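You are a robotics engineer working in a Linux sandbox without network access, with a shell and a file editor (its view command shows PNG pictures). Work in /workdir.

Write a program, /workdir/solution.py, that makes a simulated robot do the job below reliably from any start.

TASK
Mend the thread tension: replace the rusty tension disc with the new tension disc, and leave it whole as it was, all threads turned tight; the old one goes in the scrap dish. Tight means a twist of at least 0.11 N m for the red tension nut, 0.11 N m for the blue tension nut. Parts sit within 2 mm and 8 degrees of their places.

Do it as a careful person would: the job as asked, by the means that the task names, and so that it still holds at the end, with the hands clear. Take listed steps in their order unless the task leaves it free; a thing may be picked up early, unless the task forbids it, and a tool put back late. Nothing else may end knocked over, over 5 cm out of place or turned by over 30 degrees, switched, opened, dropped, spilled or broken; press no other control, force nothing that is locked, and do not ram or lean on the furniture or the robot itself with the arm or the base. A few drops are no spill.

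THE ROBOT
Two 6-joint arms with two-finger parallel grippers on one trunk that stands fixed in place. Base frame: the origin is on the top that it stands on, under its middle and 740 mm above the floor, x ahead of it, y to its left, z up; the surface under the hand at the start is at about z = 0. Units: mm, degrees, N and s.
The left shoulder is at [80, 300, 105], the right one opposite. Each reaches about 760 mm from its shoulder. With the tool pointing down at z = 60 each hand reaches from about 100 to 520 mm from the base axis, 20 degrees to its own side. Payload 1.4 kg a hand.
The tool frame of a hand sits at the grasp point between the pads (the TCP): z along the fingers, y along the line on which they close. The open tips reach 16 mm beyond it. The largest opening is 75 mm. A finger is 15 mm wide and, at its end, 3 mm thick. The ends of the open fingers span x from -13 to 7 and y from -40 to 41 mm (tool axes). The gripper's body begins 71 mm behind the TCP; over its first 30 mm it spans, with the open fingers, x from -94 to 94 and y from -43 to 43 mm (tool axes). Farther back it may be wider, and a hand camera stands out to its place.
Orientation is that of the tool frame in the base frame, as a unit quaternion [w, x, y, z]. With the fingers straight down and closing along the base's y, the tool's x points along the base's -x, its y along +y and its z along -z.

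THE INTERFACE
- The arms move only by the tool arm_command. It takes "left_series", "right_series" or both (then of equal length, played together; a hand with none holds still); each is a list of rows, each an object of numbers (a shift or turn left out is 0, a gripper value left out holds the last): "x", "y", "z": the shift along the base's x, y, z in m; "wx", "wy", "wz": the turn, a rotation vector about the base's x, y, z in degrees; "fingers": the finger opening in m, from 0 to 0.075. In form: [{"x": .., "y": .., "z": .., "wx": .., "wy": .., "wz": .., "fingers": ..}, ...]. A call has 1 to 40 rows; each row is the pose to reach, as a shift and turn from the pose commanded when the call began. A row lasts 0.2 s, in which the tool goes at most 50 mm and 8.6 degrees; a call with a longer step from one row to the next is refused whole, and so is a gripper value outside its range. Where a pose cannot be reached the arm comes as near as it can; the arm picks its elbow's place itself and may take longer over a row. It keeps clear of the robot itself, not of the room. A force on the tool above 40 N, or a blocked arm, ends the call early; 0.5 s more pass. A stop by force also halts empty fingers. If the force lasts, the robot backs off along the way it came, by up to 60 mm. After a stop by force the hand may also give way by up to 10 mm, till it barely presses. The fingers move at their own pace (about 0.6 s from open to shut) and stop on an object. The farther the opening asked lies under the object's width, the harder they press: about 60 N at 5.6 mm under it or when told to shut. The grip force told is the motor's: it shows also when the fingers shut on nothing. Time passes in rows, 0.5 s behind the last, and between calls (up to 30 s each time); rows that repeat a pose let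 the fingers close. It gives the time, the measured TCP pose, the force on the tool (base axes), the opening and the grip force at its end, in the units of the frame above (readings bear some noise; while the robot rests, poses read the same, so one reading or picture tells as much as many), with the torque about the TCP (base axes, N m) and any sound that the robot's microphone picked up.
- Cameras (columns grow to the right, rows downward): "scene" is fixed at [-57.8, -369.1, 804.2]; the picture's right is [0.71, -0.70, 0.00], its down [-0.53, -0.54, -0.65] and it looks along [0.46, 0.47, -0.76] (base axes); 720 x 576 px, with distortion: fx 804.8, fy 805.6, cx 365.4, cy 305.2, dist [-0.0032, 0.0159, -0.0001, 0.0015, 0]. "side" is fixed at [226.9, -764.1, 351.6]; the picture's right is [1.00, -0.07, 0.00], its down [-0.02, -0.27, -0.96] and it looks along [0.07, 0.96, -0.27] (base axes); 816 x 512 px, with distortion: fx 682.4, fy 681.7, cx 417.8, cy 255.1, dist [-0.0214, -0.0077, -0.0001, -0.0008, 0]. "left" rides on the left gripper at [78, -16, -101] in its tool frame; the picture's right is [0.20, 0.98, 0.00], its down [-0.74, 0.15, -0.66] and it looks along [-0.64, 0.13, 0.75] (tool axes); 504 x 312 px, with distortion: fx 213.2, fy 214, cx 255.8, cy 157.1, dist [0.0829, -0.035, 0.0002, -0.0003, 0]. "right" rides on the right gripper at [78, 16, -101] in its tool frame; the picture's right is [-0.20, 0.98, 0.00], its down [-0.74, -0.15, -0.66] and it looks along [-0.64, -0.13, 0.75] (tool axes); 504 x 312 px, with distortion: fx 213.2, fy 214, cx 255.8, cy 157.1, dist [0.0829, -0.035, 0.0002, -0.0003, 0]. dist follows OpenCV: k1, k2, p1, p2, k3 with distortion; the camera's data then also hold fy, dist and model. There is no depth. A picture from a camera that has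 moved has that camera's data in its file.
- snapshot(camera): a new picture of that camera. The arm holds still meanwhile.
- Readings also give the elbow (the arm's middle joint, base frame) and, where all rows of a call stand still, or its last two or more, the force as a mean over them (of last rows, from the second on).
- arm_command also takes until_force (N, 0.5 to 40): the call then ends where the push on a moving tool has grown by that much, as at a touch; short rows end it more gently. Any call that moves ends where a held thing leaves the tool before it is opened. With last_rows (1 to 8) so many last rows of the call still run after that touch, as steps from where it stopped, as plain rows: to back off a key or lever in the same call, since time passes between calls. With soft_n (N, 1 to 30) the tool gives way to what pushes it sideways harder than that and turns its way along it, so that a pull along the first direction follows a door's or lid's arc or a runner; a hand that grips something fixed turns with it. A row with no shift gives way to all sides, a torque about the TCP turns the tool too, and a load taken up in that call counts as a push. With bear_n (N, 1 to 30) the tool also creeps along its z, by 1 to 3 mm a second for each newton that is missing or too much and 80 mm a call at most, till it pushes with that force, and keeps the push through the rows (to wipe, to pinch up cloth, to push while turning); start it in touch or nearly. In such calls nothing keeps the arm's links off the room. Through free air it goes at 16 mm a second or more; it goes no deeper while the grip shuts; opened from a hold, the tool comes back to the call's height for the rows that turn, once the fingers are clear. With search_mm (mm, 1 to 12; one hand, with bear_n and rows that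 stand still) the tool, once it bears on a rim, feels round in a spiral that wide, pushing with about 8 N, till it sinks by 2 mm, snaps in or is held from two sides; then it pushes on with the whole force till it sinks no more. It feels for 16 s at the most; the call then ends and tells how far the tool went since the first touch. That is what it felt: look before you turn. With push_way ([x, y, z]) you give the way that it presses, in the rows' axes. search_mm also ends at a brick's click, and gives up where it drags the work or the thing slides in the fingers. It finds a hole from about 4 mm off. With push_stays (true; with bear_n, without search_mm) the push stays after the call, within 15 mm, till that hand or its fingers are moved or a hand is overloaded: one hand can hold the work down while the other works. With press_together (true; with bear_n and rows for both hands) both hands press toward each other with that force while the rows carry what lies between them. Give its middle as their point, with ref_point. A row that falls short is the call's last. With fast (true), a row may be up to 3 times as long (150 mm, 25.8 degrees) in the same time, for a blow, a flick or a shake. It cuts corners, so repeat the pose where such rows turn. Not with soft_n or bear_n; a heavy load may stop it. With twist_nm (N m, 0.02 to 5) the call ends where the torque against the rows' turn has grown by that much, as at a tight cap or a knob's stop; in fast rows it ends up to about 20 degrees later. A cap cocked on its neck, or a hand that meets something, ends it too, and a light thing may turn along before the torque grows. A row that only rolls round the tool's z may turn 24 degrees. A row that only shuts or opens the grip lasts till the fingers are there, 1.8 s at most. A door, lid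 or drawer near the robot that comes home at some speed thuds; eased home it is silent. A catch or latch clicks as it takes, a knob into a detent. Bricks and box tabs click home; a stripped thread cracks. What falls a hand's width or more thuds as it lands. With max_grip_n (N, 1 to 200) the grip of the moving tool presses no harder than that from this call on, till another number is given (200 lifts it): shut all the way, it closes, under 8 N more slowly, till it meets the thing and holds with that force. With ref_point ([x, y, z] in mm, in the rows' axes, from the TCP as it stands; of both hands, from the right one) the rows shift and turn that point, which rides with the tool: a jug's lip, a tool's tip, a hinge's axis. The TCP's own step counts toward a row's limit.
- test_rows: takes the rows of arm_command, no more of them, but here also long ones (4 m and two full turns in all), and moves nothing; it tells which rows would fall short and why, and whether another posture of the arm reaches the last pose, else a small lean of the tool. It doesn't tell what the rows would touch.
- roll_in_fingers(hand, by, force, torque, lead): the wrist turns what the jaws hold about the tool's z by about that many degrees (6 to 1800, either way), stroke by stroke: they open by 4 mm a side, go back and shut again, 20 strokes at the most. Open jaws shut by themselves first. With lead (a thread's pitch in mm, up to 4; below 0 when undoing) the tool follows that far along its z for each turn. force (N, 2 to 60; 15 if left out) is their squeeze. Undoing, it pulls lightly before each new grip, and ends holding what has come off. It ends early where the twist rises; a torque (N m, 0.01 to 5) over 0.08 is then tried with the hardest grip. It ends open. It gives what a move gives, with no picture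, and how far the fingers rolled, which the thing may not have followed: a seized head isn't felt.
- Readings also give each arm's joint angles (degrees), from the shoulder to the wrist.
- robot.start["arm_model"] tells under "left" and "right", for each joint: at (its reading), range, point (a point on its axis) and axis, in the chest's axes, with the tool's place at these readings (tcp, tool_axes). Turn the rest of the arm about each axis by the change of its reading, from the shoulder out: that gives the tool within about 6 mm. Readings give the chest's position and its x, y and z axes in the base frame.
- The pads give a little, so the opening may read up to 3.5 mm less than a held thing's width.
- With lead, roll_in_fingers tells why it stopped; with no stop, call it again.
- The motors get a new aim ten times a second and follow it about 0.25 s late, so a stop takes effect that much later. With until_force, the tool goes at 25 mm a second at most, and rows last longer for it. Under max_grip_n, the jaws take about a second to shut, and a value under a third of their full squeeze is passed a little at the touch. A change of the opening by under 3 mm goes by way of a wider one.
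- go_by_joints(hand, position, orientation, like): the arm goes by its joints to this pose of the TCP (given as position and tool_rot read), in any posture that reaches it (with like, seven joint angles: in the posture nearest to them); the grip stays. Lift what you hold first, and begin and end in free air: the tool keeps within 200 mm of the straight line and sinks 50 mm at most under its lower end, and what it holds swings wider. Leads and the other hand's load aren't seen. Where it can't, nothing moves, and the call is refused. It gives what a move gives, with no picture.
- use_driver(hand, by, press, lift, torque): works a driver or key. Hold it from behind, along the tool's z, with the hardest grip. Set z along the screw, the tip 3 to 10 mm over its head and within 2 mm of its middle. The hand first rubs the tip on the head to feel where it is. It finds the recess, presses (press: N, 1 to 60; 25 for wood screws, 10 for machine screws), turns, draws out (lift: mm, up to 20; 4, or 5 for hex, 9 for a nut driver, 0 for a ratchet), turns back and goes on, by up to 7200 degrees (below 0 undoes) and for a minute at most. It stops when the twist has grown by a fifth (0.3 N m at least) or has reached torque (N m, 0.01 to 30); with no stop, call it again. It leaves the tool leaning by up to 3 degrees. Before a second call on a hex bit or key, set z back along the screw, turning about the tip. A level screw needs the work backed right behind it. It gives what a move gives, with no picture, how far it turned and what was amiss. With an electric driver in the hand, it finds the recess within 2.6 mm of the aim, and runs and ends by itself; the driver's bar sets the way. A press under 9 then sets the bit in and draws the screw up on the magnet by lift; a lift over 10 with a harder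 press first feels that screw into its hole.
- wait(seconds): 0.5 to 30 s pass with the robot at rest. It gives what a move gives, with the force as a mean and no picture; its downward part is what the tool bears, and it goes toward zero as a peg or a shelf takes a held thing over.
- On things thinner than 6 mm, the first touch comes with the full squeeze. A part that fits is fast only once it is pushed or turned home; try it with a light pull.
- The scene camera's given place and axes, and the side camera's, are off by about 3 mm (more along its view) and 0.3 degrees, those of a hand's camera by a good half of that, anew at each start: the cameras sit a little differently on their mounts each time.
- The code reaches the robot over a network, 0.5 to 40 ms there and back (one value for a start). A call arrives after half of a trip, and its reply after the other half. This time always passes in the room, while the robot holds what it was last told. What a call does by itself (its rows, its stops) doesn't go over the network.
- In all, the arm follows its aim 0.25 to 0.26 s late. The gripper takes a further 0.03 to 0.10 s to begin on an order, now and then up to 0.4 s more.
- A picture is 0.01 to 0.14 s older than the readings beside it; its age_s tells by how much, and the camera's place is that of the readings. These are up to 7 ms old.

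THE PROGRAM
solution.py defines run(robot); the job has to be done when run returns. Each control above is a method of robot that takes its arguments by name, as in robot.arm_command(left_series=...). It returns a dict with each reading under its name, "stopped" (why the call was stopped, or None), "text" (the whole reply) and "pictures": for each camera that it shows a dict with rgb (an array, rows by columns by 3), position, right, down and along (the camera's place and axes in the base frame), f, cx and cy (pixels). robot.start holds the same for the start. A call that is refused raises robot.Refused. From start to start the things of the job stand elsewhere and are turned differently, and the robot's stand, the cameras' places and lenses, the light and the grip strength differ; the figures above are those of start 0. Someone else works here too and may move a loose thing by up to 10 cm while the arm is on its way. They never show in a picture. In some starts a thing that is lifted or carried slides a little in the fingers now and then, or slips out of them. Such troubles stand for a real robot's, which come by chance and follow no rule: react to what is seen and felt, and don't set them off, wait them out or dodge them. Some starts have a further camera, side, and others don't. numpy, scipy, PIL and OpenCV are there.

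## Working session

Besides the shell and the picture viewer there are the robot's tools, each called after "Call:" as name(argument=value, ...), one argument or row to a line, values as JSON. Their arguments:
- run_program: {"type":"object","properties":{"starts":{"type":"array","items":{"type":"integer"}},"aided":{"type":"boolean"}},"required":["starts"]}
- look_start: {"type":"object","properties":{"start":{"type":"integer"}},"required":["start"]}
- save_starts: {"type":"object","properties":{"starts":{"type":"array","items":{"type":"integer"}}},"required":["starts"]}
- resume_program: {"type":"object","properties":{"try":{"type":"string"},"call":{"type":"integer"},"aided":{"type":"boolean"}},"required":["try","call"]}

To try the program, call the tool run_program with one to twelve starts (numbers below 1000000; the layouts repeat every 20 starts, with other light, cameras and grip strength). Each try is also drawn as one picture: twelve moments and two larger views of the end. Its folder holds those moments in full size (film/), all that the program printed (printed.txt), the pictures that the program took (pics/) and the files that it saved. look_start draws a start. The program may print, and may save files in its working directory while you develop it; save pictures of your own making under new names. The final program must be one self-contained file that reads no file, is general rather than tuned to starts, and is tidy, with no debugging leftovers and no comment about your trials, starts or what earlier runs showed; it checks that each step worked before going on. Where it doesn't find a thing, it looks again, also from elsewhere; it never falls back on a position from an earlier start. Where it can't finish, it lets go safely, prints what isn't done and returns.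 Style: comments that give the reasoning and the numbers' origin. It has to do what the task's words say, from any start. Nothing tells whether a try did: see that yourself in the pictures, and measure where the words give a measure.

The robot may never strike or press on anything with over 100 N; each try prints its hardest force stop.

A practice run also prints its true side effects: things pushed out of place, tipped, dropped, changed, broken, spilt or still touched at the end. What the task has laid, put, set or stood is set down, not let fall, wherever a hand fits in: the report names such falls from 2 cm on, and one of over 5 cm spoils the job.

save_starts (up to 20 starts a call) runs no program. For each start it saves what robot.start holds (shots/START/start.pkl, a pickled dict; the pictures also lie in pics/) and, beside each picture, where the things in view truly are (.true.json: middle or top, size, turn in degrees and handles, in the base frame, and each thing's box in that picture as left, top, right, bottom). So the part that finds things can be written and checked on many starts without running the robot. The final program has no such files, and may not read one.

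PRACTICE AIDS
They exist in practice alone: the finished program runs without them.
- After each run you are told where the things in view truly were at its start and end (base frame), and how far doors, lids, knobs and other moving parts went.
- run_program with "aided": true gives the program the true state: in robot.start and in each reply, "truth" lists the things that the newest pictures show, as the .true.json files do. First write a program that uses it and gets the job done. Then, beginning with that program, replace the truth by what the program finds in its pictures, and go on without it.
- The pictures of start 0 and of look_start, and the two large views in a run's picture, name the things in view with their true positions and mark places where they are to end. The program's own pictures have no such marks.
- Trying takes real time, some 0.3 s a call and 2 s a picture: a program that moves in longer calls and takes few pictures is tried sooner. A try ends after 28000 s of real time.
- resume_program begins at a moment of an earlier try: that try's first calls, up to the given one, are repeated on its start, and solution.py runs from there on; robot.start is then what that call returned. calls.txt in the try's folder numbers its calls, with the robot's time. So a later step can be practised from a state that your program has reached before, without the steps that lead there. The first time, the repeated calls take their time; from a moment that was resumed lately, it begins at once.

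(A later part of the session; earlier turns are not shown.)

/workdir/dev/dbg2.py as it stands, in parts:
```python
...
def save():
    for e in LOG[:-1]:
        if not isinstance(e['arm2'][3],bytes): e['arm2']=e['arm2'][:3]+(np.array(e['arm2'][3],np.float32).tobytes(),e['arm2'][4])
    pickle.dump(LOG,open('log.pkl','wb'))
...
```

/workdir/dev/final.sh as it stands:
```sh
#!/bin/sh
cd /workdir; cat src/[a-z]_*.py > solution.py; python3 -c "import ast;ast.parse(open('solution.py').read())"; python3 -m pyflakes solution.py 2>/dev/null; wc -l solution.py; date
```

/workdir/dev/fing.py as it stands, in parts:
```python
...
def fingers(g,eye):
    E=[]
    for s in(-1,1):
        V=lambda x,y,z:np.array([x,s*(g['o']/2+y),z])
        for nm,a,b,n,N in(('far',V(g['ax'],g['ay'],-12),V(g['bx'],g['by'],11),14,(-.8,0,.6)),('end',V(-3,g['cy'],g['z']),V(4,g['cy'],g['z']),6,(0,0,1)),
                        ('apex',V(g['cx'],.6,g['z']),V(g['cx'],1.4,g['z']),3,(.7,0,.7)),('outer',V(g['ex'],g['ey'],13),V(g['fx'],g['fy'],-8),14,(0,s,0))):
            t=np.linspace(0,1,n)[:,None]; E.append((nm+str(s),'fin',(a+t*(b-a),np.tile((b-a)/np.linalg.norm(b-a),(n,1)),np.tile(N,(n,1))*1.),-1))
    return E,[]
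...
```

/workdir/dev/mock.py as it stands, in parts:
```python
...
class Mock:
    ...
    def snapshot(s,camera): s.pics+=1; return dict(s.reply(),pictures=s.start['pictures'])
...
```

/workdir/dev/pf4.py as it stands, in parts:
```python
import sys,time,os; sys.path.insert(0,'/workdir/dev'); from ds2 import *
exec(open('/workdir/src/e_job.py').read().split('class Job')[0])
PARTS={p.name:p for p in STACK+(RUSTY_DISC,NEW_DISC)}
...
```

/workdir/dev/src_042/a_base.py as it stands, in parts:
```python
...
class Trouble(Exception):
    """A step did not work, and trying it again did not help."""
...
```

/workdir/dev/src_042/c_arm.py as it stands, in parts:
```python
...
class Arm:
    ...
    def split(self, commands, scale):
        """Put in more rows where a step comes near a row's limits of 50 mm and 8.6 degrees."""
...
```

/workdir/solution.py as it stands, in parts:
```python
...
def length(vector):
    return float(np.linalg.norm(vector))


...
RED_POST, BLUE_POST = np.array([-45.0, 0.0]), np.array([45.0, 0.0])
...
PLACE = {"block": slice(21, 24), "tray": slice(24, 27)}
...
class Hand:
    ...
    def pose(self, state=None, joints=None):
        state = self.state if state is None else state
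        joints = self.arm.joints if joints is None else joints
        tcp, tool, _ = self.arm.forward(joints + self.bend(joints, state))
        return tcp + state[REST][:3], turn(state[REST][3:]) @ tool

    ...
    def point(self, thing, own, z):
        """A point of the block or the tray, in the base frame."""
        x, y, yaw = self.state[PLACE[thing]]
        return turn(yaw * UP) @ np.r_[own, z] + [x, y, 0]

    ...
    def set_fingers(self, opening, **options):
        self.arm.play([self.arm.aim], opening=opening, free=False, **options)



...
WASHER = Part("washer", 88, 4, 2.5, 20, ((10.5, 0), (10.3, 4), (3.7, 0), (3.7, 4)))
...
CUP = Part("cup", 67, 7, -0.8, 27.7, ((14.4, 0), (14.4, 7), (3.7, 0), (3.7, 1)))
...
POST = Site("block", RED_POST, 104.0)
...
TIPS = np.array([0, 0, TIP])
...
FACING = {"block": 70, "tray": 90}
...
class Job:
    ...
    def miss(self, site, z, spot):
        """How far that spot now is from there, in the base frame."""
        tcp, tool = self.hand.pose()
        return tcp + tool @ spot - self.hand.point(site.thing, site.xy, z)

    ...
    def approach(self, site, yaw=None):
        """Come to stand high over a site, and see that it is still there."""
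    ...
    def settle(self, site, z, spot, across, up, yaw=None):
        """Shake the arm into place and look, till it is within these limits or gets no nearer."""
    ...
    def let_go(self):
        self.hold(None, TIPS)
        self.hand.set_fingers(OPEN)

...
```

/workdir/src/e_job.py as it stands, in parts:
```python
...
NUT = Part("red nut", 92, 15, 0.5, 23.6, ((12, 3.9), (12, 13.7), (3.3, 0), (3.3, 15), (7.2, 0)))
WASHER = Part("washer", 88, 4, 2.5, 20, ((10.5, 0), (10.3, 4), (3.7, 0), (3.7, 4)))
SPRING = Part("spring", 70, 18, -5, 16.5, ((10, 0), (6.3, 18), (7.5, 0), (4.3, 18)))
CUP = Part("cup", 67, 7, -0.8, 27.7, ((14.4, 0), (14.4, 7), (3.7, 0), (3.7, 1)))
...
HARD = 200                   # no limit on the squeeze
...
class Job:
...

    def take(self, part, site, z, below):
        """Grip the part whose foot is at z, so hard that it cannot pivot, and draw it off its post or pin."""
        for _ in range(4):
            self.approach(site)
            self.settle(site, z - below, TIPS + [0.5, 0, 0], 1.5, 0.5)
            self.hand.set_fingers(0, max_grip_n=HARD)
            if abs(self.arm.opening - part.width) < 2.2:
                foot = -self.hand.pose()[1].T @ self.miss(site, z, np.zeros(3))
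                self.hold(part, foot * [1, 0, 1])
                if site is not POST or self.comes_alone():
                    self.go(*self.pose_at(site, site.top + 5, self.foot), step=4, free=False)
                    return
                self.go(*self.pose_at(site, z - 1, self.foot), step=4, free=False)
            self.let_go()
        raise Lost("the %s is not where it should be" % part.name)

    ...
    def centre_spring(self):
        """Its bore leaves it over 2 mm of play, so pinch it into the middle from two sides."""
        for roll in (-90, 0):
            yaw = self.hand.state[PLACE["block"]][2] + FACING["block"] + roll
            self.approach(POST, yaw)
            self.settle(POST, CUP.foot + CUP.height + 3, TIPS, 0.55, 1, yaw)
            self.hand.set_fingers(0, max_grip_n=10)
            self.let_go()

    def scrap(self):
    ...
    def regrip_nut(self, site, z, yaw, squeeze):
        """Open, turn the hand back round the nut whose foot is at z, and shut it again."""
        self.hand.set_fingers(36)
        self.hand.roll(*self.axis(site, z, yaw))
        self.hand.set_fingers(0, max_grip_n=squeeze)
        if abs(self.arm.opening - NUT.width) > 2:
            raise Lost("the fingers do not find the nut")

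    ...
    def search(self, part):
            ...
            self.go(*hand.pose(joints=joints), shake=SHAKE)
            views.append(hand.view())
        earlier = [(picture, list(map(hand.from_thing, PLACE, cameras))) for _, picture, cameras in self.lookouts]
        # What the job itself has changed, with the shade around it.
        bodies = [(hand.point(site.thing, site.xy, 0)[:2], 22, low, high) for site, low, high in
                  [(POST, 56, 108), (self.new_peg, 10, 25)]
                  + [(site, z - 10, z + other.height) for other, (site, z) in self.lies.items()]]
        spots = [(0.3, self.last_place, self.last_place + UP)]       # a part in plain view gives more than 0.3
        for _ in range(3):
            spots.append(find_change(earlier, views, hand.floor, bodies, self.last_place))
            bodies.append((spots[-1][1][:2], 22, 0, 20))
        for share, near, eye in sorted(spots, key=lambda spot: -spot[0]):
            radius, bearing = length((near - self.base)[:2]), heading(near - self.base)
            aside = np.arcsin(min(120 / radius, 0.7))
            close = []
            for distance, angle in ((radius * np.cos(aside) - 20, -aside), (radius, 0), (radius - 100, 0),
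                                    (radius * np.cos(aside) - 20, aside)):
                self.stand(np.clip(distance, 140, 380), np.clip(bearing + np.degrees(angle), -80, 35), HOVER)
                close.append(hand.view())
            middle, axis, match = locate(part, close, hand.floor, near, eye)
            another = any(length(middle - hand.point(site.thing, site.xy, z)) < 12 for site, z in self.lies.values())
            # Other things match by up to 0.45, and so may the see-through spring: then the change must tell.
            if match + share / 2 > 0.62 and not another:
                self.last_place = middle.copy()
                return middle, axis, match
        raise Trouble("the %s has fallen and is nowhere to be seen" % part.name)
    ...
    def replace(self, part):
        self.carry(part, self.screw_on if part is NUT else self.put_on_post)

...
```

View /workdir/dev/z239.png

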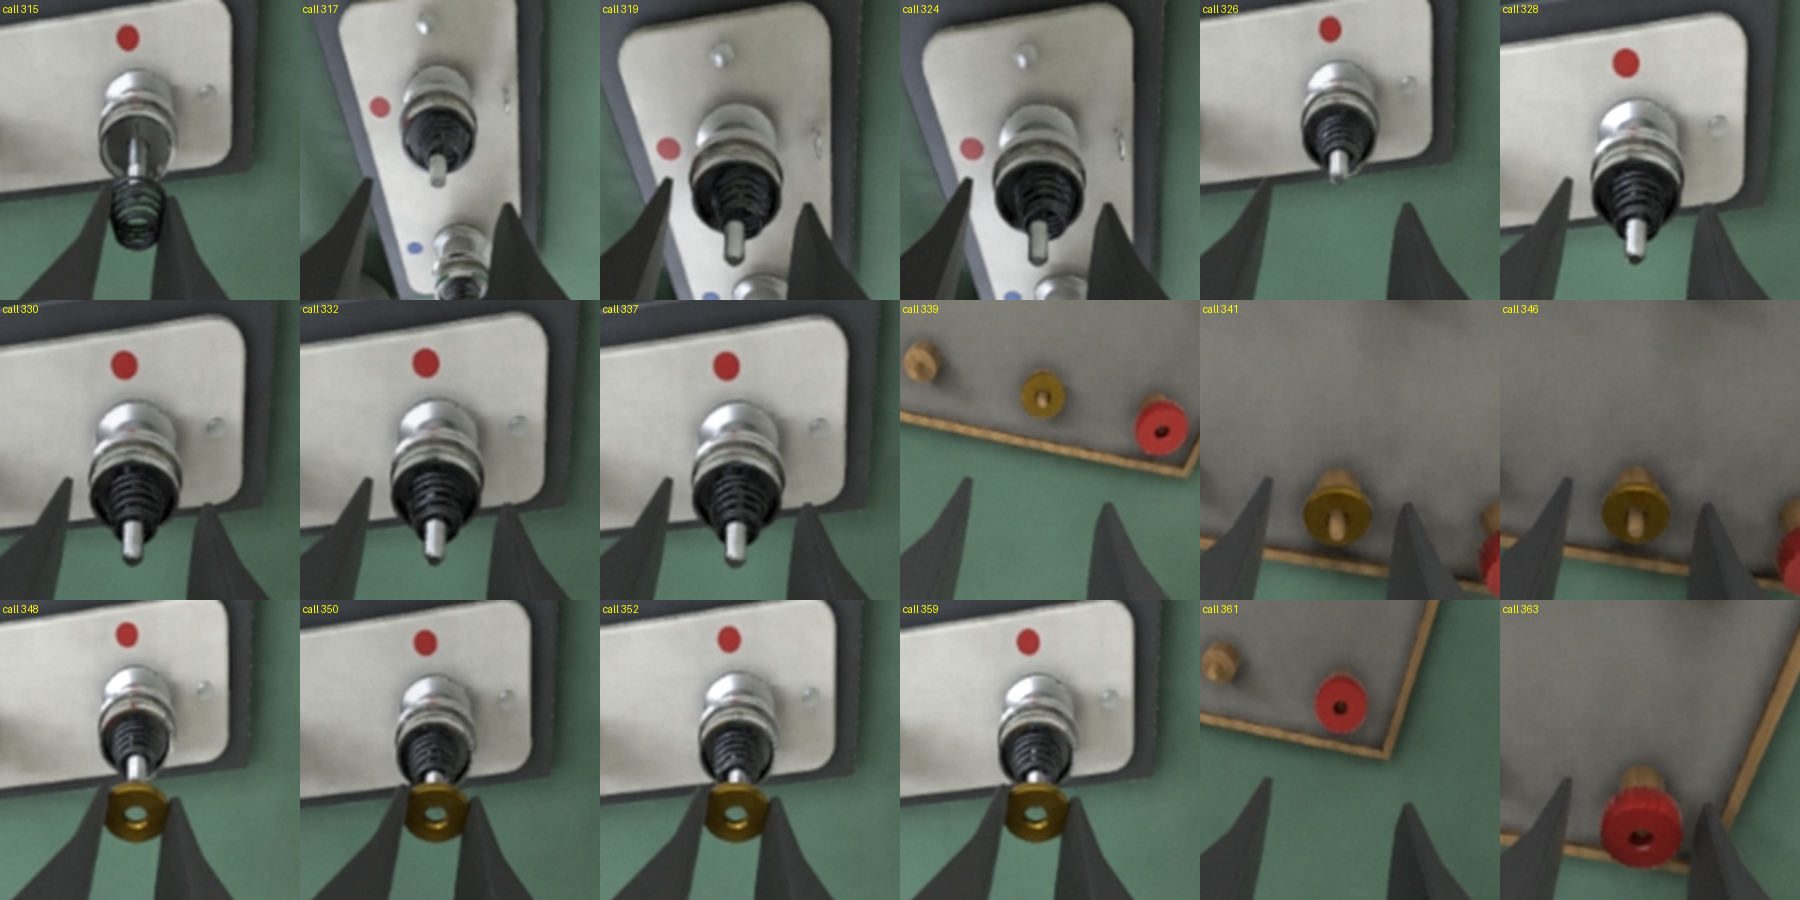

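```bash
cd /workdir && cat > dev/trace_spring.py <<'E'


# ---- development only
np.set_printoptions(precision=1, suppress=True)
def _where(s, tag):
    T = s.robot.snapshot(camera="left").get("truth") or []
    p = s.hand.point("block", RED_POST, 0)[:2]
    sp = [t for t in T if t["name"].startswith("cone") and length(np.array(t["centre"][:2]) - p) < 25]
    m = s.hand.pose()[1].T @ s.miss(POST, 77, TIPS)
    print(tag, sp and (sp[0]["centre"][:2], sp[0]["tilt"]), "miss", m[:2] if length(m) < 9 else "", "open", s.arm.opening)
def centre_spring(s):
    _where(s, "released")
    for roll in (-90, 0):
        yaw = s.hand.state[PLACE["block"]][2] + FACING["block"] + roll
        s.approach(POST, yaw)
        s.settle(POST, CUP.foot + CUP.height + 3, TIPS, 0.55, 1, yaw)
        _where(s, " settled %d" % roll)
        s.hand.set_fingers(0, max_grip_n=10)
        _where(s, " shut")
        s.let_go()
        _where(s, " open")
Job.centre_spring = centre_spring
_put = Job.put_on_post
def put(s):
    part = s.part
    _put(s)
    if part is WASHER: _where(s, "washer on")
Job.put_on_post = put
_screw, _regrip = Job.screw_on, Job.tighten
def tighten(s, site):
    if site is POST: _where(s, "before tighten")
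    r = _regrip(s, site)
    if site is POST: _where(s, "after tighten")
    return r
Job.tighten = tighten
Job.check_blue_nut = lambda s: None
E
cat src/[a-z]_*.py dev/trace_spring.py > solution.py
```

```text
(no output)
```

Call:
run_program(
  starts=[239,250],
  aided=true,
)

```text
start 239: the program ran to its end; ended at 730 s after 455 calls; force stops 0; side effects: none; picture: runs/043_start239/film.png
truly, at the start (base frame, mm): tension block middle [139.0, 92.0, 52.0], turned -104.0 degrees; felt pad middle [150.0, 136.0, 54.0], turned -104.0 degrees; tension disc middle [202.0, 289.0, 22.0], turned -88.0 degrees; tension disc middle [150.0, 136.0, 61.0], turned -104.0 degrees; felt pad middle [150.0, 136.0, 65.0], turned -104.0 degrees; spring cup middle [150.0, 136.0, 70.0], turned -104.0 degrees; cone spring middle [150.0, 136.0, 79.0], turned -104.0 degrees; stop washer middle [150.0, 136.0, 90.0], turned -104.0 degrees; felt pad middle [128.0, 48.0, 54.0], turned -104.0 degrees; tension disc middle [128.0, 48.0, 58.0], turned -104.0 degrees; tension disc middle [128.0, 48.0, 61.0], turned -104.0 degrees; felt pad middle [128.0, 48.0, 65.0], turned -104.0 degrees; spring cup middle [128.0, 48.0, 71.0], turned -104.0 degrees; cone spring middle [128.0, 48.0, 79.0], turned -104.0 degrees; stop washer middle [128.0, 48.0, 90.0], turned -104.0 degrees; red tension nut middle [150.0, 136.0, 100.0], turned -104.0 degrees
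truly, at the end (base frame, mm): tension block middle [139.0, 92.0, 52.0], turned -104.0 degrees; felt pad middle [149.0, 135.0, 54.0], turned -104.0 degrees; tension disc middle [150.0, 136.0, 58.0], turned -154.0 degrees; tension disc middle [150.0, 136.0, 61.0], turned -106.0 degrees; felt pad middle [150.0, 136.0, 65.0], turned -106.0 degrees; spring cup middle [150.0, 136.0, 71.0], turned -105.0 degrees; cone spring middle [150.0, 136.0, 79.0], turned -109.0 degrees; stop washer middle [150.0, 136.0, 90.0], turned -107.0 degrees; felt pad middle [128.0, 48.0, 54.0], turned -104.0 degrees; tension disc middle [128.0, 48.0, 58.0], turned -104.0 degrees; tension disc middle [128.0, 48.0, 61.0], turned -104.0 degrees; felt pad middle [128.0, 48.0, 65.0], turned -104.0 degrees; spring cup middle [128.0, 48.0, 71.0], turned -104.0 degrees; cone spring middle [128.0, 48.0, 79.0], turned -104.0 degrees; stop washer middle [128.0, 48.0, 90.0], turned -104.0 degrees; red tension nut middle [150.0, 136.0, 99.0], turned -147.0 degrees
released ([150.0, 136.0], 0) miss [-0.6  0.5] open 42.2
 settled -90 ([150.0, 136.0], 0) miss [-0.1  0.1] open 42.2
 shut ([150.0, 136.0], 0) miss [-0.1  0.3] open 32.3
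 open ([150.0, 136.0], 0) miss [0.  0.5] open 42.2
 settled 0 ([150.0, 136.0], 0) miss [0.3 0.5] open 42.2
 shut ([150.0, 136.0], 0) miss [0.3 0.3] open 16.3
 open ([150.0, 136.0], 0) miss [0.3 0.4] open 42.6
washer on ([150.0, 136.0], 0) miss  open 41.8
before tighten ([150.0, 136.0], 0) miss  open 23.6
after tighten ([150.0, 136.0], 0) miss  open 41.8
Done.

start 250: the program ran to its end; ended at 770 s after 503 calls; force stops 0; side effects: none; picture: runs/043_start250/film.png
truly, at the start (base frame, mm): tension block middle [170.0, 95.0, 52.0], turned -95.0 degrees; felt pad middle [174.0, 140.0, 54.0], turned -95.0 degrees; tension disc middle [225.0, 254.0, 22.0], turned -88.0 degrees; tension disc middle [174.0, 140.0, 61.0], turned -95.0 degrees; felt pad middle [174.0, 140.0, 65.0], turned -95.0 degrees; spring cup middle [174.0, 140.0, 70.0], turned -95.0 degrees; cone spring middle [174.0, 140.0, 79.0], turned -95.0 degrees; stop washer middle [174.0, 140.0, 90.0], turned -95.0 degrees; felt pad middle [166.0, 50.0, 54.0], turned -95.0 degrees; tension disc middle [166.0, 50.0, 58.0], turned -95.0 degrees; tension disc middle [166.0, 50.0, 61.0], turned -95.0 degrees; felt pad middle [166.0, 50.0, 65.0], turned -95.0 degrees; spring cup middle [166.0, 50.0, 71.0], turned -95.0 degrees; cone spring middle [166.0, 50.0, 79.0], turned -95.0 degrees; stop washer middle [166.0, 50.0, 90.0], turned -95.0 degrees; red tension nut middle [174.0, 140.0, 100.0], turned -95.0 degrees
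truly, at the end (base frame, mm): tension block middle [170.0, 95.0, 52.0], turned -95.0 degrees; felt pad middle [174.0, 139.0, 54.0], turned -96.0 degrees; tension disc middle [174.0, 140.0, 58.0], turned -134.0 degrees; tension disc middle [174.0, 140.0, 61.0], turned -98.0 degrees; felt pad middle [174.0, 140.0, 65.0], turned -98.0 degrees; spring cup middle [174.0, 139.0, 71.0], turned -98.0 degrees; cone spring middle [173.0, 140.0, 79.0], turned -146.0 degrees; stop washer middle [174.0, 140.0, 90.0], turned -97.0 degrees; felt pad middle [166.0, 50.0, 54.0], turned -95.0 degrees; tension disc middle [166.0, 50.0, 58.0], turned -95.0 degrees; tension disc middle [166.0, 50.0, 61.0], turned -95.0 degrees; felt pad middle [166.0, 50.0, 65.0], turned -95.0 degrees; spring cup middle [166.0, 50.0, 71.0], turned -95.0 degrees; cone spring middle [166.0, 50.0, 79.0], turned -95.0 degrees; stop washer middle [166.0, 50.0, 90.0], turned -95.0 degrees; red tension nut middle [174.0, 140.0, 99.0], turned -125.0 degrees
released ([173.0, 141.0], 0) miss [-0.4  1.2] open 41.8
 settled -90 ([173.0, 141.0], 0) miss [-0.2  0.4] open 41.8
 shut ([173.0, 141.0], 0) miss [-0.3  0.3] open 22.8
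 open ([174.0, 141.0], 0) miss [-0.4  0.1] open 41.8
 settled 0 ([174.0, 141.0], 0) miss [-0.2  0.2] open 41.8
 shut ([173.0, 140.0], 0) miss [-0.2  0.3] open 17.1
 open ([173.0, 140.0], 0) miss [-0.2  0.3] open 42.2
washer on ([173.0, 140.0], 0) miss [-0.9  1.2] open 41.8
before tighten ([173.0, 140.0], 0) miss  open 23.6
after tighten ([173.0, 140.0], 0) miss  open 41.8
Done.
```

```bash
cd /workdir && cp dev/solution_042.py solution.py
```

```text
(no output)
```

```bash
cd /workdir && python3 - <<'E'
import glob,numpy as np
for d in ('043_start239','043_start250'):
    L=[l.split() for l in open(f'runs/{d}/calls.txt')]
    t=[float(l[1]) for l in L]; k=''.join('S' if l[3]=='snapshot' else 'a' for l in L)
    import re
    for m in re.finditer('SSaSaS',k):
        i=m.start(); print(d,L[i][0],[round(t[j]-t[j-1],1) for j in range(i+2,i+6)])
    i=[m.start() for m in re.finditer('a{30,}',k)]
    for a in i: print('  ',[round(t[j]-t[j-1],1) for j in range(a,a+20)])
E
```

```text
043_start239 336 [0.7, 0.0, 1.0, 0.0]
043_start239 350 [2.6, 0.0, 0.9, 0.0]
   [1.3, 0.7, 1.2, 3.2, 0.9, 3.3, 1.1, 3.2, 1.3, 3.2, 1.3, 3.2, 0.9, 3.1, 1.2, 3.2, 1.4, 3.3, 1.3, 3.4]
   [1.8, 0.9, 3.3, 1.0, 3.1, 1.3, 4.0, 0.9, 3.2, 0.7, 3.1, 1.0, 3.1, 1.3, 3.5, 1.0, 3.1, 1.6, 3.9, 1.0]
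043_start250 372 [1.4, 0.0, 0.9, 0.0]
043_start250 386 [2.3, 0.0, 0.9, 0.0]
   [0.8, 0.7, 0.8, 3.2, 0.9, 3.1, 1.3, 3.3, 0.9, 3.3, 1.2, 3.2, 0.9, 3.2, 1.1, 3.3, 1.2, 3.2, 1.2, 3.1]
   [1.8, 0.9, 2.2, 0.9, 3.2, 0.8, 4.2, 0.9, 3.1, 0.8, 3.9, 0.9, 3.2, 0.8, 5.2, 0.9, 3.2, 1.7, 4.3, 1.0]
```

```bash
cd /workdir && python3 - <<'E'
def sub(p,a,b):
    s=open(p).read(); assert s.count(a)==1,(p,a); open(p,'w').write(s.replace(a,b))
p='src/e_job.py'
sub(p,'''    def take(self, part, site, z, below):''','''    def shut_on(self, part, squeeze=HARD):
        """Shut the fingers. True if they stop at the part's width, give or take what the pads yield."""
        for _ in range(3):       # a call may end while they are still on their way
            self.hand.set_fingers(0, max_grip_n=squeeze)
            if self.arm.opening < part.width + 2.2:
                return self.arm.opening > part.width - 2.2
        return False

    def take(self, part, site, z, below):''')
sub(p,'''            self.hand.set_fingers(0, max_grip_n=HARD)
            if abs(self.arm.opening - part.width) < 2.2:
''','''            if self.shut_on(part):
''')
sub(p,'''        self.hand.set_fingers(0, max_grip_n=squeeze)
        if abs(self.arm.opening - NUT.width) > 2:
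            raise Lost''','''        if not self.shut_on(NUT, squeeze):
            raise Lost''')
sub(p,'''            self.approach(POST, yaw)
            self.settle(POST, CUP.foot + CUP.height + 3, TIPS, 0.55, 1, yaw)
            self.hand.set_fingers(0, max_grip_n=10)
            self.let_go()
''','''            for _ in range(3):
                self.approach(POST, yaw)
                self.settle(POST, CUP.foot + CUP.height + 2, TIPS, 0.55, 0.8, yaw)       # just over the cup's rim
                pinched = self.shut_on(SPRING)
                self.let_go()
                if pinched:
                    break
            else:
                raise Trouble("the spring does not stand in its cup")
''')
E
grep -n "width" dev/mock.py | cut -c1-220; dev/final.sh; timeout 180 python3 dev/smoke.py 19 | tail -3; grep -h "took" runs/02[4-6]*/full.txt | awk '{for(i=1;i<=NF;i++) if($i=="open" && $(i+1)<19) printf "%s ", $(i+1)}'
```

```text
8:        s.start=util.load(n); s.n=n; s.a=Arm(s,'left'); s.q=s.a.joints.copy(); s.cmd=s.a.forward(s.q)[:2]; s.t=0; s.open=75; s.calls=0; s.pics=0; s.width=23.4; s.tz=0; s.low=[]
24:                    o=max(r['fingers']*1000,s.width if r['fingers']<.01 else 0); s.t+=1.2 if o<s.open else .3 if o>s.open else 0; s.open=o
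36:  def take(s,part,*a): getattr(s.robot,"r",s.robot).width=part.width; _take(s,part,*a)
1578 solution.py
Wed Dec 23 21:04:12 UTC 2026
Done.
19 sim 542 calls 256 pics 78 cpu 7
17.1 17.1 16.6 17.8 16.9 18.5 17.4 18.2 17.2 18.1 17.2 18.4 16.9 17.6 17.2 17.0 18.1 17.3 18.4 16.5 17.8 16.7 18.1 16.8 16.6 17.6 16.8 18.0 16.5 17.6 16.5 17.8 16.2 18.0 16.8 18.0 16.7 18.6 16.6 17.6 16.0 17.5 
```

```bash
cd /workdir && sed -i 's/SPRING = Part("spring", 70, 18, -5, 16.5,/SPRING = Part("spring", 70, 18, -5, 17,/' src/e_job.py && grep -n '^SPRING' src/e_job.py && dev/final.sh && timeout 180 python3 dev/smoke.py 4 | tail -2; cp solution.py dev/solution_044.py; rm -rf dev/src_044; cp -r src dev/src_044; python3 - <<'E'
from PIL import Image, ImageDraw
import glob
fs=sorted(glob.glob('/workdir/runs/042_start242/pics/*_left.png'))
n=len(fs); print(n)
sel=list(range(n-66,n-42))
W=Image.new('RGB',(8*220,3*154))
for i,k in enumerate(sel):
    im=Image.open(fs[k]).convert('RGB').crop((90,0,420,230)).resize((220,154)); ImageDraw.Draw(im).text((3,3),fs[k][-12:-9],fill=(255,255,0)); W.paste(im,((i%8)*220,(i//8)*154))
W.save('/workdir/dev/z242.png')
E
```

```text
11:SPRING = Part("spring", 70, 18, -5, 17, ((10, 0), (6.3, 18), (7.5, 0), (4.3, 18)))
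1578 solution.py
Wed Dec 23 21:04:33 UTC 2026
Done.
4 sim 537 calls 257 pics 79 cpu 7
134
```

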